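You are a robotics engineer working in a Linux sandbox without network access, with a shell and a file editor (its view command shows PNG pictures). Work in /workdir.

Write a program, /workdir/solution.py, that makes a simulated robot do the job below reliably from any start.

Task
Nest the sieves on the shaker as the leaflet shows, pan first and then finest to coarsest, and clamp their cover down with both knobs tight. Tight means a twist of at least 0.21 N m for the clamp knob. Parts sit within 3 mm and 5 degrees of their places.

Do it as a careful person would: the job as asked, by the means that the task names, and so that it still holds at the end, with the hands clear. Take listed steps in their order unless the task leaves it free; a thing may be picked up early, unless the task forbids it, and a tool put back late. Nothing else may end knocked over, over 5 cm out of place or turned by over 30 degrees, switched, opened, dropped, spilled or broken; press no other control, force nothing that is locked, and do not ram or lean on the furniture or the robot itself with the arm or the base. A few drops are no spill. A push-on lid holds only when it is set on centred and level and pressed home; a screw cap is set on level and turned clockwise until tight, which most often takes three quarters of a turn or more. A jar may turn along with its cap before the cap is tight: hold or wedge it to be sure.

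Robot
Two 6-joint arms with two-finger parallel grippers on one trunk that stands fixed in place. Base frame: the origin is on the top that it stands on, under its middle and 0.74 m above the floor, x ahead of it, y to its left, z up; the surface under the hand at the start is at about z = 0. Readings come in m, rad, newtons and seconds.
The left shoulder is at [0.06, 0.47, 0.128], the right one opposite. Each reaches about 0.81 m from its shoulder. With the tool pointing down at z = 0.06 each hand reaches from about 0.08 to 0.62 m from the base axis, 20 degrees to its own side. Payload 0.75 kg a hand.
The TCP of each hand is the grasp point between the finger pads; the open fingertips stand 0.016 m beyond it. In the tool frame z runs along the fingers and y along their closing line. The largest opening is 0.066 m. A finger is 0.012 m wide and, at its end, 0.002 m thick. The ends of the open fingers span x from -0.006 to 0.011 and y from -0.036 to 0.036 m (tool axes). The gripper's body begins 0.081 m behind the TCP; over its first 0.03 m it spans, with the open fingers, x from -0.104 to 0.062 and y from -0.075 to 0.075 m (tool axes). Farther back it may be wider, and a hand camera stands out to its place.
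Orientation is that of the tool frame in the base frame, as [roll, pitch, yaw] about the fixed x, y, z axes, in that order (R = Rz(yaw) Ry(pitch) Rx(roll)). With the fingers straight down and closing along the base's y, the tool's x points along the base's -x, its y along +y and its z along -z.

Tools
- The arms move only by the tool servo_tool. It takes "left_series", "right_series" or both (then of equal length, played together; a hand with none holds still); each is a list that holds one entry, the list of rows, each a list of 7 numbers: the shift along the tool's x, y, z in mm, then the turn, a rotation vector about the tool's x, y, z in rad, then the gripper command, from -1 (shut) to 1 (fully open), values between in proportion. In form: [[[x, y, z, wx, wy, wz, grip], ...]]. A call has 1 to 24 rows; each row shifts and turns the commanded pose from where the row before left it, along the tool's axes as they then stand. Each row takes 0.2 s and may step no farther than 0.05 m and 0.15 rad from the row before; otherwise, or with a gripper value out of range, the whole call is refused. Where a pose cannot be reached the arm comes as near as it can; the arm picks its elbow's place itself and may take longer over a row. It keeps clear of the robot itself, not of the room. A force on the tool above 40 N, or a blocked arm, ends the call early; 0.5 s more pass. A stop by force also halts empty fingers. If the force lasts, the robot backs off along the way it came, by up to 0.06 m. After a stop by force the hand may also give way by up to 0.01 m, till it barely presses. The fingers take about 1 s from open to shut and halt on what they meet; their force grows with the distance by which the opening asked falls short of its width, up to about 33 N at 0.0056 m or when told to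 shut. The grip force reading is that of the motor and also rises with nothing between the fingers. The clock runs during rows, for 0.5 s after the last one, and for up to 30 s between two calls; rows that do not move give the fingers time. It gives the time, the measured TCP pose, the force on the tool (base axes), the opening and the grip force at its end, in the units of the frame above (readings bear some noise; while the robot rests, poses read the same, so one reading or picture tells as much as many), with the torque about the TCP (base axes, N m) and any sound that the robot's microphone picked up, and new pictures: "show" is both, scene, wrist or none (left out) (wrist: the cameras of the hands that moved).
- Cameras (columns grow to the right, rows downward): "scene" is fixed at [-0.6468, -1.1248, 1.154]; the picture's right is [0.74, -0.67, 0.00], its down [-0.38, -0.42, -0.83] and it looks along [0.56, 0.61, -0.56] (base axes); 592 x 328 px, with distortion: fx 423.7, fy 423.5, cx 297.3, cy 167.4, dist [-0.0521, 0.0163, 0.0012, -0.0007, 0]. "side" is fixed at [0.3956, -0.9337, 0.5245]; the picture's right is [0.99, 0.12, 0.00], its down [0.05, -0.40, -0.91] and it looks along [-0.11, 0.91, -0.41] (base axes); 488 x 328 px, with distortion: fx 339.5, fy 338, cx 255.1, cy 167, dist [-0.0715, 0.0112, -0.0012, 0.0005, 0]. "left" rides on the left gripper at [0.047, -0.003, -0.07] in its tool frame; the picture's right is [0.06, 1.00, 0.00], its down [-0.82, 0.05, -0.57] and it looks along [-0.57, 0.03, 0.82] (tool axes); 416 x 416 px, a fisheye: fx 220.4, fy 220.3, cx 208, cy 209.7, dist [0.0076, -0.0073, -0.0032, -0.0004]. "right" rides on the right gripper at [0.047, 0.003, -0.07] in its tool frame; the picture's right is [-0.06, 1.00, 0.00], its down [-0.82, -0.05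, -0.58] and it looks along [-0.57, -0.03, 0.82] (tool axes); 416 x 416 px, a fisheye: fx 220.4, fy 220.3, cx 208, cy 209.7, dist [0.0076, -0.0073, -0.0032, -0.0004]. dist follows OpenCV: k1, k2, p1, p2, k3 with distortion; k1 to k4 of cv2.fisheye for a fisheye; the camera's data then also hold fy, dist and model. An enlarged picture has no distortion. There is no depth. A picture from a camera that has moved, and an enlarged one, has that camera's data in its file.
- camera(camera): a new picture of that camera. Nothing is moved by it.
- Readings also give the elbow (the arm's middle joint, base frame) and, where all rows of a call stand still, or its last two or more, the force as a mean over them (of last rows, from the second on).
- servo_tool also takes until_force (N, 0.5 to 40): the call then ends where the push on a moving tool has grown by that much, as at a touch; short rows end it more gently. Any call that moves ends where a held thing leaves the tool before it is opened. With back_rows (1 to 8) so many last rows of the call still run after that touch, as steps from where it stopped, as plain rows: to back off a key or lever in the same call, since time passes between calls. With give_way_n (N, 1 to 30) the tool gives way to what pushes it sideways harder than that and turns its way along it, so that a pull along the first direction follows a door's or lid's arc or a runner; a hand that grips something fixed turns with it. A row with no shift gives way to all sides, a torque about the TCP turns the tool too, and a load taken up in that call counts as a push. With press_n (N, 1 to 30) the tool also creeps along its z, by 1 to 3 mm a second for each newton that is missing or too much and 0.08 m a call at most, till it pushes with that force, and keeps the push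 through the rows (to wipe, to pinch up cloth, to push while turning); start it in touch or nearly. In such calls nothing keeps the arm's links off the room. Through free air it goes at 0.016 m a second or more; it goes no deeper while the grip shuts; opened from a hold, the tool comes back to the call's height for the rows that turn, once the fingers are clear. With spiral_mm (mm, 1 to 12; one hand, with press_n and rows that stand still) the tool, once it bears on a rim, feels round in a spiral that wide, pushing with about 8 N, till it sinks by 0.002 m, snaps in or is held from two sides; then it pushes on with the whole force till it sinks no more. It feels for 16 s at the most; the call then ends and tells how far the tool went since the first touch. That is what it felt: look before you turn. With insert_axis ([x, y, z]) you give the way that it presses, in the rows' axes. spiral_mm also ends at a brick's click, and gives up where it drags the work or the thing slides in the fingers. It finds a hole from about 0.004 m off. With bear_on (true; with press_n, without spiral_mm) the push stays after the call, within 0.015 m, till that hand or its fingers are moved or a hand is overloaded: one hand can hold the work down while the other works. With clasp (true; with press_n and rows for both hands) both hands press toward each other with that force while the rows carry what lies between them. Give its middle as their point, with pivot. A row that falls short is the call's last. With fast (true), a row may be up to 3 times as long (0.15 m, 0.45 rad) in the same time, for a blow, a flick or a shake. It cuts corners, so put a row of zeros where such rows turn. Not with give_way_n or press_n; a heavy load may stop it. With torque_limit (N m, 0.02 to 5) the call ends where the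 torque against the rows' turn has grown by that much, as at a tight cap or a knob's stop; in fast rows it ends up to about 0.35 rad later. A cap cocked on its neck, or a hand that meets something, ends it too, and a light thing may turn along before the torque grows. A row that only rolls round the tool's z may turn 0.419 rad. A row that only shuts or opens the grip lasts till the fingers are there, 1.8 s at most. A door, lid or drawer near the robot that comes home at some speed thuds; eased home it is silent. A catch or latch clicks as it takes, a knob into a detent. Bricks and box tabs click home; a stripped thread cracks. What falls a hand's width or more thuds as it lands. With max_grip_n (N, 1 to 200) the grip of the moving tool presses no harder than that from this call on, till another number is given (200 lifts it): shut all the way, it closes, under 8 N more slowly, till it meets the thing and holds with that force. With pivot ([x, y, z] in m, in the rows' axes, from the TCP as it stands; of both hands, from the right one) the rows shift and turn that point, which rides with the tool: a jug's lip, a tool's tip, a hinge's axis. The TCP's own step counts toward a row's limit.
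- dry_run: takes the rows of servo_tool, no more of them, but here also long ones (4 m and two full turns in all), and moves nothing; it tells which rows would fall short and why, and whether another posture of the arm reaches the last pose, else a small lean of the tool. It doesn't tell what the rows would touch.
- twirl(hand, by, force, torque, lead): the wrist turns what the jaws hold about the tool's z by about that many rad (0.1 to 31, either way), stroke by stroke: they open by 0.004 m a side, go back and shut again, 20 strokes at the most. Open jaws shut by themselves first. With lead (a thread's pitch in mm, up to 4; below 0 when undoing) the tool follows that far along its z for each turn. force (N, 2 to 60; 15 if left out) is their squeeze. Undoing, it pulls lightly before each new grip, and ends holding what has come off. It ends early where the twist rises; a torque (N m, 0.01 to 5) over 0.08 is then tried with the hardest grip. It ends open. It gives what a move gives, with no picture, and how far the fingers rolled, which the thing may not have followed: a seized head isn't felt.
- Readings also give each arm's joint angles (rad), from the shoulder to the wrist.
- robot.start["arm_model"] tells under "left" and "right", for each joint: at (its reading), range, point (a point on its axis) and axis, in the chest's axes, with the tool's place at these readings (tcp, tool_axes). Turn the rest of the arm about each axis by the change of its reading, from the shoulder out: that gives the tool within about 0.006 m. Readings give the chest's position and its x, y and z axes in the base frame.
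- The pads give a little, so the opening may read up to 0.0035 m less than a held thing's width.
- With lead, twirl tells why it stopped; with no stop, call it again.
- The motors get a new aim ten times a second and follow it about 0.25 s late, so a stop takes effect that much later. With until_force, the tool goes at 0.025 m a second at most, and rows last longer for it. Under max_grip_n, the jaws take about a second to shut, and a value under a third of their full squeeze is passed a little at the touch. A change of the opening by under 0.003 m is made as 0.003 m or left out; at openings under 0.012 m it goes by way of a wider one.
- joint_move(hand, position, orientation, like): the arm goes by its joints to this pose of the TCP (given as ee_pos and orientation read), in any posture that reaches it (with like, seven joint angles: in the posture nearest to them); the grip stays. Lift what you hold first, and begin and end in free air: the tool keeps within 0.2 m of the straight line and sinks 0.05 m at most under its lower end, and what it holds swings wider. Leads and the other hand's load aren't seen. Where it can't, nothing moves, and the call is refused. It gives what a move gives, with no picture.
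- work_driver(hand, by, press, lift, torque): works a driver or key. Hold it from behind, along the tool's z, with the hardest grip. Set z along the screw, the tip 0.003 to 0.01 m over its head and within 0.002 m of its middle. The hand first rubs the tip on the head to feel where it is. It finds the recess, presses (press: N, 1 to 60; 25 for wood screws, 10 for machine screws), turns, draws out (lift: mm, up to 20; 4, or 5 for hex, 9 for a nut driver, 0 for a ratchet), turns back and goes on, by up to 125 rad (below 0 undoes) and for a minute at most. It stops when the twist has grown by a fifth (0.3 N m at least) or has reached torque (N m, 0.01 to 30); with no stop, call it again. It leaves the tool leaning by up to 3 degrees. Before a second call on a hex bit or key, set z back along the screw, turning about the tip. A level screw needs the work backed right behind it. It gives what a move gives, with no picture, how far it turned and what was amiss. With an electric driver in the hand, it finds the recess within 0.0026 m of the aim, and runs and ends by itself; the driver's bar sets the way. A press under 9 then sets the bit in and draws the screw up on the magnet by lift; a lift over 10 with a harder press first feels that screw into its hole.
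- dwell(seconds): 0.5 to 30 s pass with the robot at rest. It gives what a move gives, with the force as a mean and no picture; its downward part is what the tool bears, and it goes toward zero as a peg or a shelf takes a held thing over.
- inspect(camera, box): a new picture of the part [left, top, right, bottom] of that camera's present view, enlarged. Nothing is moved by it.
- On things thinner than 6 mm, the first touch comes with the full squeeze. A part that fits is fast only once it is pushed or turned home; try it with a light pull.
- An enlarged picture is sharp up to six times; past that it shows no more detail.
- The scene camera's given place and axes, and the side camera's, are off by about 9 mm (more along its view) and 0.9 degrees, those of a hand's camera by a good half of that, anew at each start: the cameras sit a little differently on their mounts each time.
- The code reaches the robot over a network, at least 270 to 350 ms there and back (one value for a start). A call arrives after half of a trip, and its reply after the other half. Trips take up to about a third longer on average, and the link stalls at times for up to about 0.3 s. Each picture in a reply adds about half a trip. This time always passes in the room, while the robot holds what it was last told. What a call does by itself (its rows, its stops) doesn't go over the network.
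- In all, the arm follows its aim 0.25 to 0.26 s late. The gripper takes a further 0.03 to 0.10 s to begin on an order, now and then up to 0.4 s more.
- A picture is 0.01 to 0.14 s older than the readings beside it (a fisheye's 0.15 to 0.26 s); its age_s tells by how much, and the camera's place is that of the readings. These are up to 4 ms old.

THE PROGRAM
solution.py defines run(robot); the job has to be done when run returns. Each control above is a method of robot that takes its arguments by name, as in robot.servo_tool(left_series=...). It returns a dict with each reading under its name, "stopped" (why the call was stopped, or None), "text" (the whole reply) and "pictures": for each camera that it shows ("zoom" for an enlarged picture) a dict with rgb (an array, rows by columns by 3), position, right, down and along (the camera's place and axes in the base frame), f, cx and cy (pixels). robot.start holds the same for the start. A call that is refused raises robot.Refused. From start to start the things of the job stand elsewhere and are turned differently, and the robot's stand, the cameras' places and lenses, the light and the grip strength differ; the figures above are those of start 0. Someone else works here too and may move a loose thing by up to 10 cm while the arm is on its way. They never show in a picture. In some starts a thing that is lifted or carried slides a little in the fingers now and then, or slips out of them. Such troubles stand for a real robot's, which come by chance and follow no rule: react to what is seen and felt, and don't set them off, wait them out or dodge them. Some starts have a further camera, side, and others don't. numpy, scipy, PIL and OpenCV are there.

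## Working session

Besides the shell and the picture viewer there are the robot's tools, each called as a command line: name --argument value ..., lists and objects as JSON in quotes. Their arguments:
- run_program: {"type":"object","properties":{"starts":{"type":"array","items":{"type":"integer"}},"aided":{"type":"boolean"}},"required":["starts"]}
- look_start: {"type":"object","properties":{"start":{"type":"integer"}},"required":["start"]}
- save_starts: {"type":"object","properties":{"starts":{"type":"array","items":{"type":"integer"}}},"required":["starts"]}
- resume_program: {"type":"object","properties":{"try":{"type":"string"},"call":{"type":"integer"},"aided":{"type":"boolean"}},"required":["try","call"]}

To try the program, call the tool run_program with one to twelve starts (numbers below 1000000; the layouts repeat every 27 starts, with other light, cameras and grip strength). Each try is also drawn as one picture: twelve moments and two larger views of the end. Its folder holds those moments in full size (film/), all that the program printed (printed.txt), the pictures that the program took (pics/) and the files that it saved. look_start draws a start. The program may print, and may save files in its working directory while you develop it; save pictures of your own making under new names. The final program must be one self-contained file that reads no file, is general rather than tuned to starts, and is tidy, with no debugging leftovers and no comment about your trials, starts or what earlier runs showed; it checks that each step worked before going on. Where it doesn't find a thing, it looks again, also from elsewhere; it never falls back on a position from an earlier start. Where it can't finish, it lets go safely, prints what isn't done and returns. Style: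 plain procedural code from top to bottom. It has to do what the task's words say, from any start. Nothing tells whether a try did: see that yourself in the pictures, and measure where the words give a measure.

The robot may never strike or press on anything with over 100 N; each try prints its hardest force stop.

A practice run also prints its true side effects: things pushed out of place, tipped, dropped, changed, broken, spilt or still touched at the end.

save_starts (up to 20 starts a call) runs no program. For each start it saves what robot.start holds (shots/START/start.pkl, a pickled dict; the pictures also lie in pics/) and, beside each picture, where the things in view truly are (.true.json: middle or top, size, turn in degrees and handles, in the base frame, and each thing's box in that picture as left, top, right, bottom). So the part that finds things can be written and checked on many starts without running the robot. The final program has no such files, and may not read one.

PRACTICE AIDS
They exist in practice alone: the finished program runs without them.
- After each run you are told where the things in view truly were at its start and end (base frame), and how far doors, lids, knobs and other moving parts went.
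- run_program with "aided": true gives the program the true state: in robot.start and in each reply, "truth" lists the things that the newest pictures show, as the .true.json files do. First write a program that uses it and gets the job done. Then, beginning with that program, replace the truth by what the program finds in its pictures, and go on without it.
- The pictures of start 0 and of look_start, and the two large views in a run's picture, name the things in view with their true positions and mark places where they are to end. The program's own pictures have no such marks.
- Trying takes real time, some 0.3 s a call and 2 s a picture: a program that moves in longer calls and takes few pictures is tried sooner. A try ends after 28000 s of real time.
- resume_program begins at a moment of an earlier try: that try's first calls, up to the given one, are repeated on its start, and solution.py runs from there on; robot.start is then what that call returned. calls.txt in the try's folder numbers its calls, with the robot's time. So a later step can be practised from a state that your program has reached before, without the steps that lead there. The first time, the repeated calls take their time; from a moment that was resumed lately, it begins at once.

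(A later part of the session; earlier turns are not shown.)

```bash
cd /workdir; cat src/e_room.py src/f_move.py
```

```text
# ---------------------------------------------------------------- keeping clear

OPEN = 0.066
PARKED = np.array([0.0, -0.4, 1.75, 0, 1.6, 0])
# Spheres that cover the hand, in mm: x, y, z in the tool frame and radius. A finger's y counts from its pad.
FINGER = np.array([(2, 2, 11, 5.5)] + [(1.5 + side * x, y, z, r) for x, y, z, r in (
    (4.5, 5, 2, 6.5), (7, 8, -9, 9), (10, 11, -24, 12.5), (14, 13, -42, 15), (10, 15, -62, 17)) for side in (1, -1)]) / 1000
PALM = np.array([(x, y, -85, 18) for x in (-10, 10) for y in (-58, -35, -12, 12, 35, 58)]
                + [(50, 0, -79, 15), (-98, -9, -113, 25), (-98, 9, -113, 25), (-66, 0, -120, 26), (-14, 0, -114, 33),
                   (0, 0, -150, 44), (0, 0, -175, 42), (0, 0, -200, 45)]) / 1000
# Those that cover the forearm: how far from the elbow, how far along the wrist's pitch axis, and radius.
ARM = np.array([(along, 0, 52) for along in (0, 45, 90, 125, 160)]
               + [(along, side, 35) for along in (200, 230, 260) for side in (-27, 27)]) / 1000
# Upright blocks that cover each thing, in mm: x, y, half length, half width, rounding, top.
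BLOCKS = {"sieve": [(0, 0, 0, 0, 51, 30)], "pan": [(0, 0, 0, 0, 51, 30)], "knob": [(0, 0, 0, 0, 15, 21)],
          "cover": [(0, 0, 0, 0, 51, 9), (0, 0, 0, 0, 9, 29)], "bar": [(0, 0, 96, 18, 0, 12)],
          "shaker": [(0, 0, 80, 110, 0, 49), (0, 0, 62, 94, 0, 65), (0, 0, 0, 0, 54, 73),
                     (0, 80, 0, 0, 4, 240), (0, -80, 0, 0, 4, 240)]}


def load_spheres(name):
    """Spheres that cover a carried thing, in its own axes."""
    a = np.arange(16) * np.pi / 8
    if name == "bar":
        return np.array([(x, y, 0.006, 0.009) for x in np.linspace(-0.088, 0.088, 12) for y in (-0.01, 0.01)])
    if kind_of(name) == "knob":
        return np.array([(0, 0, 0.012, 0.015)])
    return np.stack([0.043 * np.cos(a), 0.043 * np.sin(a), 0 * a + 0.009, 0 * a + 0.009], 1)


def body(root, q, opening, load=None):
    """Middles and radii of spheres that cover hand, load and forearm; the fingertips' come first."""
    finger = FINGER + [0, opening / 2, 0, 0]
    spheres = [np.hstack([finger, finger * [1, -1, 1, 1]]).reshape(-1, 4), PALM]
    if load:
        own = load_spheres(load["name"])
        spheres.append(np.hstack([own[:, :3] @ load["R"].T + load["p"], own[:, 3:]]))
    spheres = np.vstack(spheres)
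    elbow, wrist, R = chain(root, q)
    middles = (wrist + R[..., 2] * HAND)[..., None, :] + spheres[:, :3] @ np.swapaxes(R, -1, -2)
    axes = np.stack([unit(wrist - elbow), (R @ rz(-q[..., 5]))[..., 1]], -2)
    return np.concatenate([middles, elbow[..., None, :] + ARM[:, :2] @ axes], -2), np.append(spheres[:, 3], ARM[:, 2])


def obstacles(cell, skip=(), floor=0.0):
    """The room and the things in it as blocks: x, y, heading, half length, half width, rounding, top, slant."""
    x, y, _ = cell.things["shaker"]["p"]
    table, post = (0, 0, 0, 2, 2, 0, floor, 0), (0, 0, 0, 0, 0, 0.055, 1, 0)
    walls = [(x + 0.85, 0, 0, 0.5, 2, 0, 1, 0), (0, y + 1.15, 0, 2, 0.5, 0, 1, 0)]
    mounts = [(*shoulder[:2], 0, 0, 0, 0.102, 0.26, 0) for shoulder in SHOULDER.values()]
    blocks = [table, post, *walls, *mounts, (*cell.leaflet + [0.15, 0.25], 0, 0.15, 0.25, 0, 0.27, 0.72)]
    for name, thing in cell.things.items():
        if name not in skip:
            for dx, dy, length, width, rounding, top in np.array(BLOCKS[kind_of(name)]) / 1000:
                middle = thing["p"] + thing["R"] @ [dx, dy, 0]
                blocks.append((*middle[:2], heading(thing["R"][:, 0]), length, width, rounding, thing["p"][2] + top, 0))
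    return np.array(blocks)


def distance(blocks, points):
    """Distance from each point to the nearest block, up to 0.15 m; below zero inside it."""
    px, py, pz = np.ascontiguousarray(points.reshape(-1, 3).T)
    nearest = np.full(len(px), 0.15)
    for x, y, turn, length, width, rounding, top, slant in blocks:
        reach = np.hypot(length, width) + rounding + 0.15 + slant * top
        near = np.flatnonzero((pz - top < nearest) & (np.abs(px - x) < reach) & (np.abs(py - y) < reach))
        dx, dy, above = px[near] - x - slant * pz[near], py[near] - y, pz[near] - top
        a = (np.abs(dx * np.cos(turn) + dy * np.sin(turn)) - length) / np.hypot(1, slant)
        b = np.abs(dy * np.cos(turn) - dx * np.sin(turn)) - width
        nearest[near] = np.minimum(nearest[near], outside(outside(a, b) - rounding, above))
    return nearest.reshape(points.shape[:-1])


def outside(a, b):
    """The distance from a corner, given the distances from its two faces."""
    return np.where((a > 0) & (b > 0), np.sqrt(a * a + b * b), np.maximum(a, b))


def other(hand):
    return HANDS[1 - HANDS.index(hand)]


def root_of(cell, hand):
    return true_root(hand, cell.errors[hand])


def posture(cell, hand, p, R):
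    """The true joint angles that bring the tool to a pose."""
    return inverse(root_of(cell, hand), p, R)


def joints(cell, hand):
    """The true joint angles."""
    return cell.arm[hand].q + cell.errors[hand][:6]


def tool(cell, hand):
    """The true pose of the tool."""
    return forward(root_of(cell, hand), joints(cell, hand))


def clearance(cell, hand, q, opening, load=None, grasping=None):
    """The free gap round the arm at these true joint angles; below zero also where a joint is out of range.

    On its way the arm keeps above the height of the loose things; grasping a thing, its fingertips may go low."""
    middles, radii = body(root_of(cell, hand), q, opening, load)
    if grasping:
        middles[..., :10, 2] += 0.02
    gaps = distance(obstacles(cell, [grasping], 0 if grasping else 0.03), middles) - radii
    theirs = body(AS_READ[other(hand)], mirrored(other(hand), PARKED), OPEN)[0]
    low, high = theirs.min(0) - 0.08, theirs.max(0) + 0.08
    apart = np.maximum(low - middles, middles - high).max(-1) - radii
    in_range = slack(hand, q - cell.errors[hand][:6]) > min(0.008, slack(hand, cell.arm[hand].q) - 0.005)
    return np.where(in_range, np.minimum(gaps - cell.caution * (radii > 0.03), apart).min(-1), -1)


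def between(a, b, step):
    return np.linspace(a, b, int(np.ceil(np.abs(b - a).max() / step)) + 1)


def route(cell, ends, samples, to_joints, gap, toll):
    """The cheapest chain of free straight legs from one end to the other by way of some samples, as joint angles."""
    at_ends = gap(to_joints(ends)) - 0.002
    if at_ends.min() < -0.5:
        raise Trouble("out of reach")

    def spare(states):
        """The gap beyond the one that is needed, which is smaller near a cramped end."""
        away = np.linalg.norm(states[:, None] - ends, axis=2)
        return gap(to_joints(states)) - (at_ends + 0.15 * (away - 0.02).clip(0)).min(1).clip(None, 0.015)

    nodes = [ends, samples[spare(samples) > 0.01][:250]]
    for end in ends[at_ends < 0.015]:
        near = end + cell.random.normal(size=(400, len(end))) * cell.random.uniform(0.015, 0.06, (400, 1))
        nodes.append(near[spare(near) > 0.004][:40])
    nodes = np.vstack(nodes)
    cost = np.linalg.norm(nodes[:, None] - nodes, axis=2) * (toll(nodes)[:, None] + toll(nodes)) + 0.03
    legs = {}
    for _ in range(1500):
        total, previous = dijkstra(cost, indices=1, return_predecessors=True)
        if not np.isfinite(total[0]):
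            break
        order = [0]
        while order[-1] != 1:
            order.append(previous[order[-1]])
        pairs = list(zip(order, order[1:]))
        for i, j in sorted(set(pairs) - set(legs), key=min):
            states = between(nodes[i], nodes[j], 0.006)
            legs[i, j] = to_joints(states)
            if (spare(states) < 0).any() or np.abs(np.diff(legs[i, j], axis=0)).max(initial=0) > 0.15:
                cost[i, j] = cost[j, i] = np.inf
                break
        else:
            return [legs[pair] for pair in pairs]
    raise Trouble("no free path")


JOINT_REACH = np.array([0.5, 0.5, 0.4, 0.2, 0.2, 0.12])


def moving_gap(cell, hand, q):
    """The free gap round the arm on its way, with its load or with open fingers."""
    arm = cell.arm[hand]
    return clearance(cell, hand, q, arm.width if arm.load else OPEN, arm.load)


def free_route(cell, hand, goal):
    """A path by the joints to these true angles."""
    ends = np.array([joints(cell, hand), goal])
    samples = ends[0] + cell.random.random((900, 1)) * (ends[1] - ends[0])
    samples += cell.random.normal(size=(900, 6)) * [0.3, 0.25, 0.3, 0.4, 0.35, 0.4] + [0, -0.15, 0, 0, 0, 0]
    return route(cell, ends * JOINT_REACH, samples * JOINT_REACH, lambda s: s / JOINT_REACH,
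                 lambda q: moving_gap(cell, hand, q), lambda s: np.ones(len(s)))


def level_route(cell, hand, p, R):
    """A low path on which the load stays level, to this tool pose."""
    here, turned = tool(cell, hand)
    change = posture(cell, hand, p, R) - joints(cell, hand)
    turn = change[0] - change[5] + wrap(heading(R[:, 1]) - heading(turned[:, 1]) - change[0] + change[5])
    ends = np.array([[*here, 0], [*p, 0.1 * turn]])
    samples = ends[0] + cell.random.random((1500, 1)) * (ends[1] - ends[0])
    samples += cell.random.normal(size=(1500, 4)) * [0.09, 0.09, 0.06, 0.04]
    return route(cell, ends, samples, lambda s: posture(cell, hand, s[:, :3], rz(s[:, 3] / 0.1 - turn) @ R),
                 lambda q: moving_gap(cell, hand, q), lambda s: 0.3 + 6 * s[:, 2].clip(0))


# ---------------------------------------------------------------- moving

def note(cell, reply):
    """Keep the readings of a reply."""
    for hand, arm in cell.arm.items():
        if hand + "_joint angles" in reply:
            arm.q = inverse(AS_READ[hand], *read_pose(reply, hand))
            arm.width = reply[hand + "_gripper_width"]
            arm.force, arm.torque = np.array(reply[hand + "_force"]), np.array(reply[hand + "_wrist_torque"])
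    return reply


def friction(q):
    """By how much each joint's aim must lead it: a share for its weight, and one toward the way it moves."""
    weight = 0.021 * np.sin(q[1] + BEND) + 0.01 * np.sin(q[1] + q[2])
    return (np.array([0, -weight, -0.0095, 0, -0.003, 0]),
            np.array([0.004, 0.0065 + 0.28 * abs(weight), 0.0095, 0.004, 0.004, 0.005]))


def shorten(hand, first, aims):
    """Split the steps between aims that would be too long for one row."""
    out = []
    for a, b in zip([first, *aims], aims):
        (p0, R0), (p1, R1) = forward(AS_READ[hand], a), forward(AS_READ[hand], b)
        count = int(max(np.linalg.norm(p1 - p0) / 0.046, np.linalg.norm(rotvec(R1 @ R0.T)) / 0.138)) + 1
        out.extend(np.linspace(a, b, count + 1)[1:])
    return out


def send(cell, hand, aims, strict=True, **options):
    """Run the arm through these aims, given as joint readings. Tells whether it ran them all.

    A new opening of the fingers gets a row of its own first. If strict, a stop is trouble."""
    arm, rows = cell.arm[hand], []
    aims = [arm.aim] * (arm.opening != arm.sent) + shorten(hand, arm.aim, aims)
    p0, R0 = forward(AS_READ[hand], arm.aim)
    for p, R in zip(*forward(AS_READ[hand], np.array(aims))):
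        rows.append([*(R0.T @ (p - p0) * 1000).tolist(), *rotvec(R0.T @ R).tolist(), 2 * arm.opening / OPEN - 1])
        p0, R0 = p, R
    arm.sent = arm.opening
    for first in range(0, len(rows), 24):
        reply = note(cell, cell.robot.servo_tool(**{hand + "_series": [rows[first:first + 24]]}, **options))
        remarks = [key for key in reply if "out of reach" in key or "leant on" in key]
        if any("leant on" in remark for remark in remarks):
            cell.caution = min(cell.caution + 0.005, 0.02)
        if reply["stopped"] or remarks:
            arm.aim, arm.lost = arm.q, True
            if strict:
                raise Trouble(f"the {hand} arm fell short: {reply['stopped'] or remarks[0]}")
            return False
    arm.aim = aims[-1]
    return True


def jump(cell, hand, q):
    """Go by the joints to these readings, which also makes the aim known again."""
    arm, (p, R) = cell.arm[hand], forward(AS_READ[hand], q)
    arm.side = np.sign(q - arm.q) * (np.abs(q - arm.q) > 0.04)
    orientation = Rotation.from_matrix(R).as_euler("xyz")
    note(cell, cell.robot.joint_move(hand=hand, position=p.tolist(), orientation=orientation.tolist()))
    arm.aim, arm.lost = q, False


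def relax(cell, hand):
    """Aim the arm at where it is."""
    jump(cell, hand, cell.arm[hand].q + friction(cell.arm[hand].q)[0])


def follow(cell, hand, legs, step=0.028, trim=0.0, **options):
    """Follow legs of true joint angles in rows of this length, leading each joint by its friction.

    Up to trim of the error that the joints now show is made up for as well."""
    arm, aims = cell.arm[hand], []
    if arm.lost:
        relax(cell, hand)
        trim = 0.0
    last, (lead, band) = arm.q, friction(arm.q)
    bias = (arm.aim - arm.q - lead - band * arm.side).clip(-trim, trim)
    for leg in legs:
        p, R = forward(AS_READ[hand], leg)
        turned = Rotation.from_matrix(R[1:] @ np.swapaxes(R[:-1], 1, 2)).magnitude() if len(leg) > 1 else []
        rows = np.cumsum([0, *np.maximum(np.linalg.norm(np.diff(p, axis=0), axis=1), np.multiply(turned, 0.28)) / step])
        for at in np.linspace(0, rows[-1], max(int(np.ceil(rows[-1])), 1) + 1)[1:]:
            q = np.array([np.interp(at, rows, column) for column in leg.T]) - cell.errors[hand][:6]
            moves = np.abs(q - last) > 0.002
            arm.side, last = np.where(moves, np.sign(q - last), arm.side), np.where(moves, q, last)
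            lead, band = friction(q)
            aims.append(q + lead + band * arm.side + bias)
    return send(cell, hand, aims, **options)


def line(cell, hand, p, R, step=0.015, trim=0.015):
    """Move the tool straight to a pose."""
    p0, R0 = tool(cell, hand)
    share = np.linspace(0, 1, 25)[:, None]
    turns = Rotation.from_rotvec(share * rotvec(R @ R0.T)).as_matrix()
    leg = posture(cell, hand, p0 + share * (p - p0), turns @ R0)
    if slack(hand, leg[-1] - cell.errors[hand][:6]) < -0.008:
        raise Trouble("out of reach")
    follow(cell, hand, [leg], step, trim)


def rise(cell, hand, height, step=0.008):
    """Move the tool straight up, as far as the arm's reach allows."""
    p, R = tool(cell, hand)
    tops = p + np.linspace(0, height, 11)[:, None] * UP
    within = slack(hand, posture(cell, hand, tops, R) - cell.errors[hand][:6]) > 0
    if within.any():
        line(cell, hand, tops[within][-1], R, step, 0.0)


def settle(cell, hand, p, R, points, within, height=0.002, lean=0.025, tries=6):
    """Work off the last error of the tool's pose, with the small joints where they can do it.

    within bounds the level error of these points of the tool frame, height their mean height and lean the turn."""
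    arm, goal = cell.arm[hand], p + points @ R.T

    def miss(q):
        at, turned = forward(root_of(cell, hand), q)
        off = goal - at - points @ turned.T
        return np.concatenate([off[:, :2].ravel() / within / len(off) ** 0.5, [off[:, 2].mean() / height],
                               rotvec(R @ turned.T) / lean])

    def size(error):
        return max(np.linalg.norm(error[:-4]), abs(error[-4]), np.linalg.norm(error[-3:]))

    for _ in range(tries):
        q = joints(cell, hand)
        error = miss(q)
        DEBUG.setdefault("settle", []).append(float(round(size(error), 1)))
        if size(error) < 1:
            return
        J = np.stack([error - miss(q + step) for step in np.eye(6) * 1e-6], 1) / 1e-6
        for used in ([3, 4, 5], [2, 3, 4, 5], [0, 3, 4, 5], [0, 2, 3, 4, 5], [1, 2, 3, 4, 5], [0, 1, 2, 3, 4, 5]):
            change = np.zeros(6)
            change[used] = np.linalg.solve(J[:, used].T @ J[:, used] + 300 * np.eye(len(used)), J[:, used].T @ error)
            if size(error - J @ change) < 0.8:
                break
        side = np.where(np.abs(change) > 0.001, np.sign(change), arm.side)
        aim = arm.aim + 0.8 * change.clip(-0.03, 0.03) * (side * change > 0) + 0.6 * friction(q)[1] * (side - arm.side)
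        arm.side = side
        send(cell, hand, [aim] * 3)


def set_opening(cell, hand, opening):
    arm = cell.arm[hand]
    arm.opening = opening
    send(cell, hand, [arm.aim], strict=False)


def travel(cell, hand, goal):
    """Take the empty hand to these true joint angles. Only one arm is out at a time."""
    park(cell, other(hand))
    arm = cell.arm[hand]
    arm.parked = False
    follow(cell, hand, free_route(cell, hand, goal))


def park(cell, hand):
    arm = cell.arm[hand]
    if not arm.parked:
        follow(cell, hand, free_route(cell, hand, mirrored(hand, PARKED)))
        arm.parked = True


# ---------------------------------------------------------------- looking

def snapshot(cell, hand):
    """A picture from a hand's camera, once the arm has come to rest."""
    note(cell, cell.robot.dwell(seconds=0.5))
    view = make_view(hand, cell.mount[hand], cell.robot.camera(camera=hand)["pictures"][hand])
    return develop(view, cell.tint[hand]) if hand in cell.tint else view


def close_up(cell, view, point, radius):
    """An enlarged picture of a point that the present wide view shows."""
    place, axes = eye(view, cell.errors[view["hand"]])
    half = int(np.clip(view["f"] * radius / np.linalg.norm(point - place), 35, 150))
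    u, v = np.clip(lens(view, (point - place) @ axes), half + 1, len(view["rgb"]) - half - 2).astype(int).tolist()
    picture = cell.robot.inspect(camera=view["hand"], box=[u - half, v - half, u + half, v + half])["pictures"]["zoom"]
    return develop(make_view(view["hand"], view["mount"], picture), cell.tint[view["hand"]])


def viewpoints(cell, hand, point, count, far, low, skip=()):
    """Well spread, free postures from which a hand's camera sees a point: up to that far, from above that angle."""
    (offset, _), random, drawn = cell.mount[hand], cell.random.uniform, 3000
    toward = leaning(random(-np.pi, np.pi, drawn), np.pi / 2 - random(low, low + 1.1, drawn).clip(None, 1.5))
    places = point - toward[..., 2] * random(far - 0.09, far, (drawn, 1))
    R = toward @ rz(random(-1.2, 1.2, drawn)) @ ry(random(-0.05, 0.25, drawn))
    q = posture(cell, hand, places - R @ offset, R)
    usable = (slack(hand, q) > 0.15) & (q[:, 2] > 0.9)
    q, places = q[usable], places[usable]
    rays = places[:, None] + (point - places)[:, None] * np.linspace(0, 0.85, 20)[:, None]
    usable = (clearance(cell, hand, q, OPEN) > 0.03) & (distance(obstacles(cell, skip), rays).min(1) > 0.003)
    q, marks = q[usable], np.hstack([places, 0.06 * q])[usable]
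    chosen = [np.linalg.norm(q - joints(cell, hand), axis=1).argmin()] if len(q) and count else []
    while 0 < len(chosen) < count:
        chosen.append(np.linalg.norm(marks[:, None] - marks[chosen], axis=2).min(1).argmax())
    return q[chosen]


SURVEY = np.array([[-0.29, -0.44, 2.17, 0.57, 1.36, -1.02], [0.55, -0.06, 1.32, -0.28, 2.02, -1.19],
                   [0.68, 0.23, 1.02, 0.26, 1.47, -0.8], [1.19, -0.29, 1.7, -0.13, 1.95, 0.07],
                   [1.0, 0.0, 1.24, 0.35, 1.68, 1.17], [1.01, -0.27, 1.74, 0.27, 1.73, 1.33],
                   [0.59, -0.26, 1.63, 0.37, 1.88, 0.66], [0.3, 0.21, 0.97, 0.31, 2.08, 0.83]])
KNOBS = ("knob 1", "knob 2")
LOOSE = ("bar",) + SIEVES + ("cover", "pan") + KNOBS
LEAST_LIKENESS = {"bar": 0.45, "sieve": 0.07, "cover": 0.3, "pan": 0.45, "knob": 0.5, "shaker": 0.45}
SEEN = 0.42
NEARLY_THERE = np.diag([0.004, 0.004, 0.001, 0.005, 0.005, 0.03])
UNSURE = np.diag([0.003, 0.003, 0.003, 0.07, 0.07, 0.03])


def convincing(thing):
    return thing["match"] > 0.43 and thing["likeness"] > LEAST_LIKENESS[kind_of(thing["name"])]


def find_leaflet(views, errors, things):
    """The near right corner of the leaflet's foot: the paper is the largest patch that is bluer than the table."""
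    blue = blend([overhead(v, errors[v["hand"]], 0.005) for v in views], lambda F: F[..., 2])
    beyond = GRID - things["shaker"]["p"]
    paper = (blue > 0.07) & uncovered(things.values()) & (beyond[..., 0] > 0) & (np.abs(beyond[..., 1] - 0.3) < 0.3)
    paper = cv2.morphologyEx(paper.astype(np.uint8), cv2.MORPH_OPEN, np.ones((5, 5), np.uint8))
    labels = cv2.connectedComponents(paper)[1]
    patch = GRID[labels == np.bincount(labels.ravel(), minlength=2)[1:].argmax() + 1]
    if len(patch) < 500:
        raise Trouble("the leaflet was not found")
    x = np.percentile(patch[:, 0], 0.5)
    return np.array([x, patch[patch[:, 0] < x + 0.06, 1].min()]) - 0.005


def survey(cell):
    """Look the table over with both hands; find the things and the arms' errors. A second look is from other angles."""
    views, sway = [], np.array([0.1, 0, 0, 0.12, 0, 0.3]) * bool(cell.things)
    cell.things, cell.missing = {}, {}
    for hand in HANDS:
        taken = []
        for q in SURVEY + cell.random.uniform(-sway, sway, SURVEY.shape):
            jump(cell, hand, mirrored(hand, q))
            taken.append(snapshot(cell, hand))
        jump(cell, hand, mirrored(hand, PARKED))
        cell.tint[hand] = table_tint(taken)
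        views += [develop(view, cell.tint[hand]) for view in taken]
    cell.errors = rough_errors(views)
    for names, windows in ((LOOSE[:6], [4, 3, 2, 1.5]), (("shaker",) + LOOSE[6:], [2, 1.5, 1.2, 1])):
        for name in names:
            cell.things[name] = search(views, cell.errors, name, uncovered(cell.things.values()))
        calibrate(views, list(cell.things.values()), cell.errors, windows)
    if not convincing(cell.things["shaker"]):
        raise Trouble("the shaker was not found")
    cell.leaflet = find_leaflet(views, cell.errors, cell.things)
    return views


def study_shaker(cell, views):
    """Look closely at the shaker from several sides, to know it and the arms' errors best where it counts."""
    shaker = cell.things["shaker"]
    for hand in HANDS:
        for q in viewpoints(cell, hand, shaker["p"] + 0.13 * UP, 3, 0.26, 0.1, ["shaker"]):
            travel(cell, hand, q)
            view = snapshot(cell, hand)
            views += [view, close_up(cell, view, shaker["p"] + 0.07 * UP, 0.065)]
    calibrate(views, list(cell.things.values()), cell.errors, [2, 1.5, 1.2, 1, 1, 1])
    for name in LOOSE:
        thing = fit(views, cell.errors, cell.things[name], [1.2])
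        log("survey", name, thing["p"][:2], round(thing["likeness"], 2), round(thing["match"], 2))
        if not convincing(thing):
            forget(cell, name)


def forget(cell, name):
    """Note that a thing is no longer where it was thought to be."""
    cell.missing[name] = cell.things.pop(name)


def near_views(cell, name, point, count):
    """Views of a thing at this point from several sides, one by one, while the hand is still there."""
    for hand in sorted(HANDS, key=lambda h: cell.arm[h].parked):
        postures = viewpoints(cell, hand, point + 0.01 * UP, count, 0.22, 0.5, [name])
        count -= len(postures)
        for q in postures:
            travel(cell, hand, q)
            yield snapshot(cell, hand)


def look_round(cell, name, guess):
    """Measure a thing that is near this pose, from two sides. Gives None if it is not seen there."""
    views = list(near_views(cell, name, guess["p"], 2))
    seen = refit(views, cell.errors, guess, 2.5 * UNSURE, 60) if views else dict(guess, match=0)
    log("   round", name, ((seen["p"] - guess["p"]) * 1e3).round(1), "lean %.1f" % np.degrees(lean(seen)), round(seen["match"], 2))
    keep(cell, views, [seen])
    return seen if seen["match"] > SEEN else None


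def look_at_knob(cell, name, spot):
    """See which way up a knob at this spot lies. Gives None if that is not clear."""
    views = [close_up(cell, view, spot + 0.012 * UP, 0.03) for view in near_views(cell, name, spot, 4)]
    seen = fit_resting(views, cell.errors, name, spot)
    log("   rest", name, seen["p"], np.degrees(seen["tip"]), round(seen["match"], 2))
    keep(cell, views, [dict(seen, name="tumbled")])
    if seen["match"] < 0.48:
        return None
    return seen if seen["tip"] else dict(seen, p=seen["p"] * [1, 1, 0], R=np.eye(3))


def look_on_table(cell, name, spot):
    """Find a thing on the table: first round a spot, then everywhere. Gives None if it is not found."""
    hands, views = sorted(HANDS, key=lambda hand: np.linalg.norm(spot - SHOULDER[hand])), []
    rounds = [(hand, viewpoints(cell, hand, spot + 0.02 * UP, 2, 0.33, 0.7), 0.17) for hand in hands]
    for hand in hands:
        postures = mirrored(hand, SURVEY)
        rounds.append((hand, postures[clearance(cell, hand, postures, OPEN) > 0.02], 1))
    for hand, postures, radius in rounds:
        for q in postures:
            travel(cell, hand, q)
            views.append(snapshot(cell, hand))
        if len(postures):
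            free = uncovered(cell.things.values()) & (np.linalg.norm(GRID - spot, axis=2) < radius)
            thing = search(views, cell.errors, name, free)
            log("   look_for", name, thing["p"], round(thing["likeness"], 2), round(thing["match"], 2))
            keep(cell, views[-len(postures):][:2], [thing])
            knob = name in KNOBS and thing["likeness"] > 0.35 and look_at_knob(cell, name, thing["p"])
            if knob or convincing(thing):
                return knob or thing
            if thing["likeness"] > LEAST_LIKENESS[kind_of(name)] and thing["match"] > 0.2:
                thing = look_round(cell, name, thing)
                if thing:
                    return thing
    return None


def find_missing(cell):
    """Look again for each thing whose place is not known, also up on the shaker if it was last there."""
    for name, last in list(cell.missing.items()):
        thing = None
        if np.linalg.norm((last["p"] - cell.things["shaker"]["p"])[:2]) < 0.1 and last["p"][2] > 0.05:
            thing = look_round(cell, name, last)
        thing = thing or look_on_table(cell, name, last["p"] * [1, 1, 0])
        if not thing:
            raise Trouble(f"the {name} was not found")
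        cell.things[name] = {**thing, "found anew": True}
        del cell.missing[name]
```

```bash
cd /workdir; cat src/g_carry.py
```

```text
# ---------------------------------------------------------------- picking and carrying

PAD = np.array([0.0025, 0, 0.009])
# Where the pads meet each thing, in its own axes, and how wide the fingers are opened for it.
RIM_GRIPS = [(0, 0.0487, 0.0235), (0, -0.0487, 0.0235)], 0.026
GRIPS = {"sieve": RIM_GRIPS, "pan": RIM_GRIPS, "cover": ([(0, 0, 0.021)], 0.04), "knob": ([(0, 0, 0.0145)], 0.044),
         "bar": ([(x, 0, 0.011) for x in (-0.07, -0.05, -0.03, 0, 0.03, 0.05, 0.07)], 0.049)}
TILTS = np.radians(np.arange(-45, 51, 5))
EMPTY = 0.0005


def compose(a, b):
    """The pose b, given in the frame a, as seen from outside. Each may be one pose or many."""
    return a[0] + (a[1] @ b[0][..., None])[..., 0], a[1] @ b[1]


def invert(a):
    return -a[1].T @ a[0], a[1].T


def pose(thing):
    return thing["p"], thing["R"]


def holds(name):
    """Ways to hold a thing: poses of the tool in its axes, how well each is liked, and which are steady.

    The others, the bar by an end or a knob askew, only serve to get a thing out of a cramped place."""
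    ways = [(*point, tilt, 0) for point in GRIPS[kind_of(name)][0] for tilt in TILTS]
    if name in KNOBS:
        ways += [(0, 0, 0.0145 + 0.009 * abs(roll), tilt, roll) for roll in (-0.4, -0.22, 0.22, 0.4) for tilt in TILTS[7:18]]
    points, tilts, rolls = np.array(ways)[:, :3], *np.array(ways)[:, 3:].T
    R = Rotation.from_rotvec(np.outer(rolls, [1, 0, 0])).as_matrix() @ leaning(0 * tilts, tilts)
    liking = (1 - 0.45 * np.abs(tilts - 0.45) - 3 * (tilts - 0.72).clip(0)) * (1 - 150 * points[:, 0] ** 2 - abs(rolls))
    return (points - R @ PAD, R), liking, (np.abs(points[:, 0]) < 0.04) & (rolls == 0)


def turned_holds(name, hold):
    """A hold, or many, in all the turns about the thing's upright axis that come to the same."""
    turns = rz(np.radians(np.arange(0, 360, {"bar": 180, "knob": 5}.get(kind_of(name), 10))))
    return compose((np.zeros(3), turns), (hold[0][..., None, :], hold[1][..., None, :, :]))


def ease(cell, hand, name, p, R, height):
    """How roomy and how well within reach these tool poses are, also when raised; zero where they won't do."""
    merit = np.full(p.shape[:-1], 0.03)
    for lifted, opening in ((height, OPEN), (0, GRIPS[kind_of(name)][1])):
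        q = posture(cell, hand, p + lifted * UP, R)
        merit = np.minimum(merit, 0.1 * slack(hand, q - cell.errors[hand][:6]) - 0.0015)
        live = merit > 0
        gap = clearance(cell, hand, q[live], opening, grasping=name)
        merit[live] = np.minimum(merit[live], np.maximum(gap - 0.002, 0.2 * (gap + 0.004)))
    return merit.clip(0) * (1 - 0.1 * (np.abs(q[..., 5]) - 1.2).clip(0) - 0.7 * (1.1 - q[..., 2]).clip(0, 1))


def hover(name, p):
    """How far a thing at this place is lifted to be clear of what is round it."""
    return 0.056 if name == "bar" and p[2] > 0.05 else 0.04


def access(cell, name, place):
    """The ease of each hold on a thing at this pose, by hand, hold and turn.

    A bar that is wedged aslant on a rod comes free only if it is lifted by its low end."""
    ways, liking, steady = holds(name)
    p, R = compose(place, turned_holds(name, ways))
    allowed = steady[:, None] | (place[0][2] < 0.05)
    if name == "bar" and place[0][2] > 0.05 and abs(place[1][2, 0]) > 0.09:
        allowed = (p + R @ PAD - place[0]) @ place[1][:, 0] * np.sign(place[1][2, 0]) < -0.04
    return np.array([ease(cell, hand, name, p, R, hover(name, place[0])) for hand in HANDS]) * liking[:, None] * allowed


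def link(a, b):
    """For each hand and hold, how well it serves at two places with this access."""
    a, b = a.max(2), b.max(2)
    return np.minimum(a, b) * (1 + 10 * (a + b))


def free_spots(cell, name, count):
    """Poses on the open table, within the arms' reach, where a thing can be set down."""
    y = cell.things["shaker"]["p"][1]
    spots = cell.random.uniform([0.12, max(y - 0.51, -0.5), 0.004], [0.55, min(y + 0.51, 0.5), 0.004], (1500, 3))
    size = {"bar": 0.1, "knob": 0.03}.get(kind_of(name), 0.055)
    room = distance(obstacles(cell, [name])[1:], spots) - size
    spots = spots[room > min(0.04, np.percentile(room, 90))][:count] * [1, 1, 0]
    return [(spot, rz(cell.random.uniform(0, np.pi))) for spot in spots]


def plan(cell, name, goal):
    """The hand and hold with which to take a thing, and a stop on the table if no hold serves well all the way."""
    here, there = access(cell, name, pose(cell.things[name])), access(cell, name, goal)
    merits, stop = link(here, there), None
    best = 1.7 * merits.max()
    if merits.max() < 0.012:
        for spot in free_spots(cell, name, 60 if name == "bar" else 25):
            midway = access(cell, name, spot)
            first, second = link(here, midway), link(midway, there).max()
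            merit = min(first.max(), second) + 0.01 * second
            if merit > best and second > 1.7 * link(here, there).max():
                best, merits, stop = merit, first, spot
    if merits.max() <= 0:
        raise Trouble(f"the {name} is out of reach")
    k, way = np.unravel_index(merits.argmax(), merits.shape)
    p, R = turned_holds(name, holds(name)[0])
    turn = here[k, way].argmax()
    log(name, HANDS[k], "merit %.4f" % merits.max(), "tilt", np.degrees(np.arcsin(holds(name)[0][1][way][0, 2])).round(), "stop", stop and stop[0], "call", cell.robot.n)
    return HANDS[k], (p[way, turn], R[way, turn]), stop


def in_the_way(cell, name):
    """The loose thing, if any, that keeps the hands from this one."""
    thing = cell.things[name]
    best, culprit = 2 * access(cell, name, pose(thing)).max() + 0.002, None
    if best > 0.01:
        return None
    for near in list(cell.things.values()):
        if near["name"] not in (name, "shaker") and near["p"][2] < 0.02 and np.linalg.norm(near["p"] - thing["p"]) < 0.25:
            del cell.things[near["name"]]
            merit = access(cell, name, pose(thing)).max()
            cell.things[near["name"]] = near
            if merit > best and access(cell, near["name"], pose(near)).max() > 0:
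                best, culprit = merit, near["name"]
    return culprit


def move_aside(cell, name, away_from):
    """Set a thing down in the open, where it is easy to take again."""
    here = access(cell, name, pose(cell.things[name]))
    spots = [spot for spot in free_spots(cell, name, 30) if np.linalg.norm(spot[0] - away_from) > 0.22]
    if not spots:
        raise Trouble(f"there is no room for the {name}")
    easy = [access(cell, name, spot) for spot in spots]
    goal = spots[np.argmax([link(here, there).max() * there.max((1, 2)).sum() for there in easy])]
    hand, hold, stop = plan(cell, name, goal)
    pick(cell, hand, name, hold)
    set_down(cell, hand, stop or goal)


def check_place(cell, hand, name):
    """Measure where a thing stands, from the hand above it. The bar's long sides fit even if it was moved along them."""
    view, thing = snapshot(cell, hand), cell.things[name]
    seen = refit([view], cell.errors, thing, UNSURE if thing["p"][2] > 0.003 or lean(thing) > 0.03 else NEARLY_THERE)
    log("   hover", name, ((seen["p"] - thing["p"]) * 1e3).round(1), round(seen["match"], 2), seen["count"])
    keep(cell, [view], [seen])
    if seen["match"] < (0.65 if name == "bar" and not thing.get("found anew") else SEEN):
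        forget(cell, name)
        raise Trouble(f"the {name} is not where it was")
    cell.things[name] = seen


def load_pose(cell, hand):
    """The load as a thing in the room."""
    load = cell.arm[hand].load
    p, R = compose(tool(cell, hand), pose(load))
    return dict(load, p=p, R=R)


def in_fingers(cell, hand, slide, swing):
    """How far the load may be off its guess if it can slide between the pads and swing about them."""
    p, R = tool(cell, hand)
    lever = load_pose(cell, hand)["p"] - p - R @ PAD
    turns = R * [0.025, swing, 0.025]
    return np.block([[R * [slide, 0.0012, slide], np.cross(turns.T, lever).T], [np.zeros((3, 3)), turns]])


def measure_load(cell, hand, strict=True):
    """Measure how the load sits in the fingers. Gives the view. If strict, it must be seen as well as felt."""
    arm, view = cell.arm[hand], snapshot(cell, hand)
    guess, views = load_pose(cell, hand), [view]
    if guess["name"] in KNOBS:
        views = [unmasked(view), unmasked(dict(close_up(cell, view, guess["p"] + 0.012 * UP, 0.024), q=view["q"]))]
    seen = refit(views, cell.errors, guess, in_fingers(cell, hand, 0.0025, 0.06))
    if seen["match"] < 0.7:
        slid = refit(views, cell.errors, guess, in_fingers(cell, hand, 0.007, 0.25), 60)
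        seen = slid if slid["match"] > seen["match"] + 0.05 else seen
    log("   load", ((seen["p"] - guess["p"]) * 1e3).round(1), "turn", np.degrees(rotvec(seen["R"] @ guess["R"].T)).round(1), round(seen["match"], 2), seen["count"], "width", arm.width)
    keep(cell, views, [seen])
    if arm.width < EMPTY or (strict and seen["match"] < SEEN):
        raise Trouble(f"the {guess['name']} is not in the fingers as it should be")
    if seen["match"] >= SEEN:
        p, R = compose(invert(tool(cell, hand)), pose(seen))
        arm.load = dict(name=seen["name"], p=p, R=R)
    return view


def pick(cell, hand, name, hold, look=True):
    arm = cell.arm[hand]
    p, R = compose(pose(cell.things[name]), hold)
    arm.opening = OPEN
    travel(cell, hand, posture(cell, hand, p + 0.04 * UP, R))
    if look:
        check_place(cell, hand, name)
    p, R = compose(pose(cell.things[name]), hold)
    arm.opening = GRIPS[kind_of(name)][1]
    line(cell, hand, p + 0.022 * UP, R, 0.01)
    settle(cell, hand, p + 0.022 * UP, R, PAD[None], 0.002, 0.003)
    line(cell, hand, p, R, 0.006)
    settle(cell, hand, p, R, PAD[None], 0.0015, 0.0015, tries=4)
    set_opening(cell, hand, 0)
    thing = cell.things.pop(name)
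    p, R = compose(invert(tool(cell, hand)), pose(thing))
    arm.load = dict(name=name, p=p, R=R)
    rise(cell, hand, hover(name, thing["p"]))
    if look:
        measure_load(cell, hand)


def holding_at(cell, hand, p, R):
    """The tool pose that brings the load to this pose."""
    return compose((p, R), invert(pose(cell.arm[hand].load)))


def carry(cell, hand, goal, height):
    """Carry the load to this height above a pose, or a turn of it that comes to the same. Gives the pose taken.

    A level load stays level on the way unless there is no such path."""
    load = cell.arm[hand].load
    p, R = compose(goal, turned_holds(load["name"], invert(pose(load))))
    merits = ease(cell, hand, load["name"], p, R, height)
    merits *= 1 - 0.03 * np.abs(posture(cell, hand, p, R) - joints(cell, hand)).sum(1)
    best = np.argsort(-merits)[:min(3, (merits > 0).sum())]
    for level, k in [(level, k) for level in (load_pose(cell, hand)["R"][2, 2] > 0.9, False) for k in best]:
        above = p[k] + height * UP, R[k]
        try:
            legs = level_route(cell, hand, *above) if level else free_route(cell, hand, posture(cell, hand, *above))
        except Trouble:
            continue
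        if not level: log("   not level")
        follow(cell, hand, legs, 0.02)
        return compose((p[k], R[k]), pose(load))
    raise Trouble(f"the {load['name']} cannot be set there as it is held")


def lower_to(cell, hand, p, R, step, within=None, **bounds):
    """Bring the load straight to a pose, to within so much if that is given."""
    line(cell, hand, *holding_at(cell, hand, p, R), step)
    if within:
        load = cell.arm[hand].load
        ends = np.outer((1, -1), load["R"][:, 0]) * (ROD_APART if load["name"] == "bar" else 0)
        settle(cell, hand, *holding_at(cell, hand, p, R), load["p"] + ends, within, **bounds)


def release(cell, hand):
    """Let go of the load where it is, and lift the fingers clear."""
    arm, thing = cell.arm[hand], load_pose(cell, hand)
    arm.load, cell.things[thing["name"]] = None, thing
    set_opening(cell, hand, GRIPS[kind_of(thing["name"])][1])
    rise(cell, hand, 0.038)
    arm.opening = OPEN


def set_down(cell, hand, spot, look=True):
    """Set the load on the table."""
    name = cell.arm[hand].load["name"]
    p, R = carry(cell, hand, spot, 0.04)
    if look:
        measure_load(cell, hand, strict=False)
    lower_to(cell, hand, p + 0.01 * UP, R, 0.008)
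    lower_to(cell, hand, p - 0.002 * UP, R, 0.003)
    release(cell, hand)
    cell.things[name].update(p=cell.things[name]["p"] * [1, 1, 0], R=R)


def unload(cell, hand):
    """Set the load on the table, at the nearest roomy spot that it can be carried to."""
    load = cell.arm[hand].load
    spots, ways = free_spots(cell, load["name"], 150), turned_holds(load["name"], invert(pose(load)))
    merits = [min(ease(cell, hand, load["name"], *compose(spot, ways), 0.04).max(), 0.02)
              - 0.01 * np.linalg.norm(spot[0] - tool(cell, hand)[0]) for spot in spots]
    set_down(cell, hand, spots[cell.random.choice(np.argsort(merits)[-4:])])


def stand_up(cell, name):
    """Take a toppled knob by its head, swing it toward upright about the pads, and set it down in the open.

    It is carried as if the way it is to lie next were upright."""
    knob, (ways, _, steady), options = cell.things[name], holds(name), []
    middle = np.maximum(knob["p"] + knob["R"] @ HEAD, [-np.inf, -np.inf, 0.0115])
    p, R = (part[:, ::36] for part in turned_holds(name, ways))
    spots = [(spot, access(cell, name, spot)) for spot in free_spots(cell, name, 12)]
    for swing in [knob["tip"] - tip for tip, _ in RESTS if tip <= knob["tip"]]:
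        for yaw in np.arange(0, 2 * np.pi, 0.3) if knob["tip"] > 3 else [heading(-knob["R"][:, 2])]:
            axes = rz(yaw) @ ry(-swing)
            grasps = compose((middle - axes @ HEAD, axes), (p, R))
            here = np.array([ease(cell, hand, name, *grasps, 0.04) for hand in HANDS]) * steady[:, None]
            here *= grasps[1][..., 2, 2] < -0.64
            for spot, there in spots:
                merits = link(here, there)
                k, way = np.unravel_index(merits.argmax(), merits.shape)
                at = way, here[k, way].argmax()
                options.append((merits.max() * (0.15 + swing), HANDS[k], spot, (p[at], R[at]), (grasps[0][at], grasps[1][at]), swing))
    merit, hand, spot, hold, grasp, swing = max(options, key=lambda option: option[0])
    if merit <= 0:
        raise Trouble(f"the {name} has fallen out of reach")
    log("stand up", name, hand, "merit %.4f" % merit, "swing", np.degrees(swing), "tilt", np.degrees(np.arcsin(hold[1][0, 2])), "call", cell.robot.n)
    pick(cell, hand, name, compose(invert(pose(knob)), grasp), look=False)
    cell.arm[hand].load.update(zip(("p", "R"), invert(hold)))
    set_down(cell, hand, spot, look=False)
    forget(cell, name)


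def find_all(cell):
    """Find whatever is missing, and stand toppled knobs up."""
    for _ in range(8):
        find_missing(cell)
        toppled = [name for name in KNOBS if cell.things[name].get("tip")]
        if not toppled:
            return
        stand_up(cell, toppled[0])
    raise Trouble("a knob does not stay upright")


def let_down(cell, hand):
    """Lower the load straight onto what is under it, and let go."""
    load, drops = load_pose(cell, hand), np.arange(0, 0.5, 0.002)
    spheres = load_spheres(load["name"])
    middles = spheres[:, :3] @ load["R"].T + load["p"] - drops[:, None, None] * UP
    rests = (distance(obstacles(cell), middles) < spheres[:, 3]).any(1)
    lower_to(cell, hand, load["p"] - drops[rests.argmax()] * UP, load["R"], 0.005)
    release(cell, hand)
```

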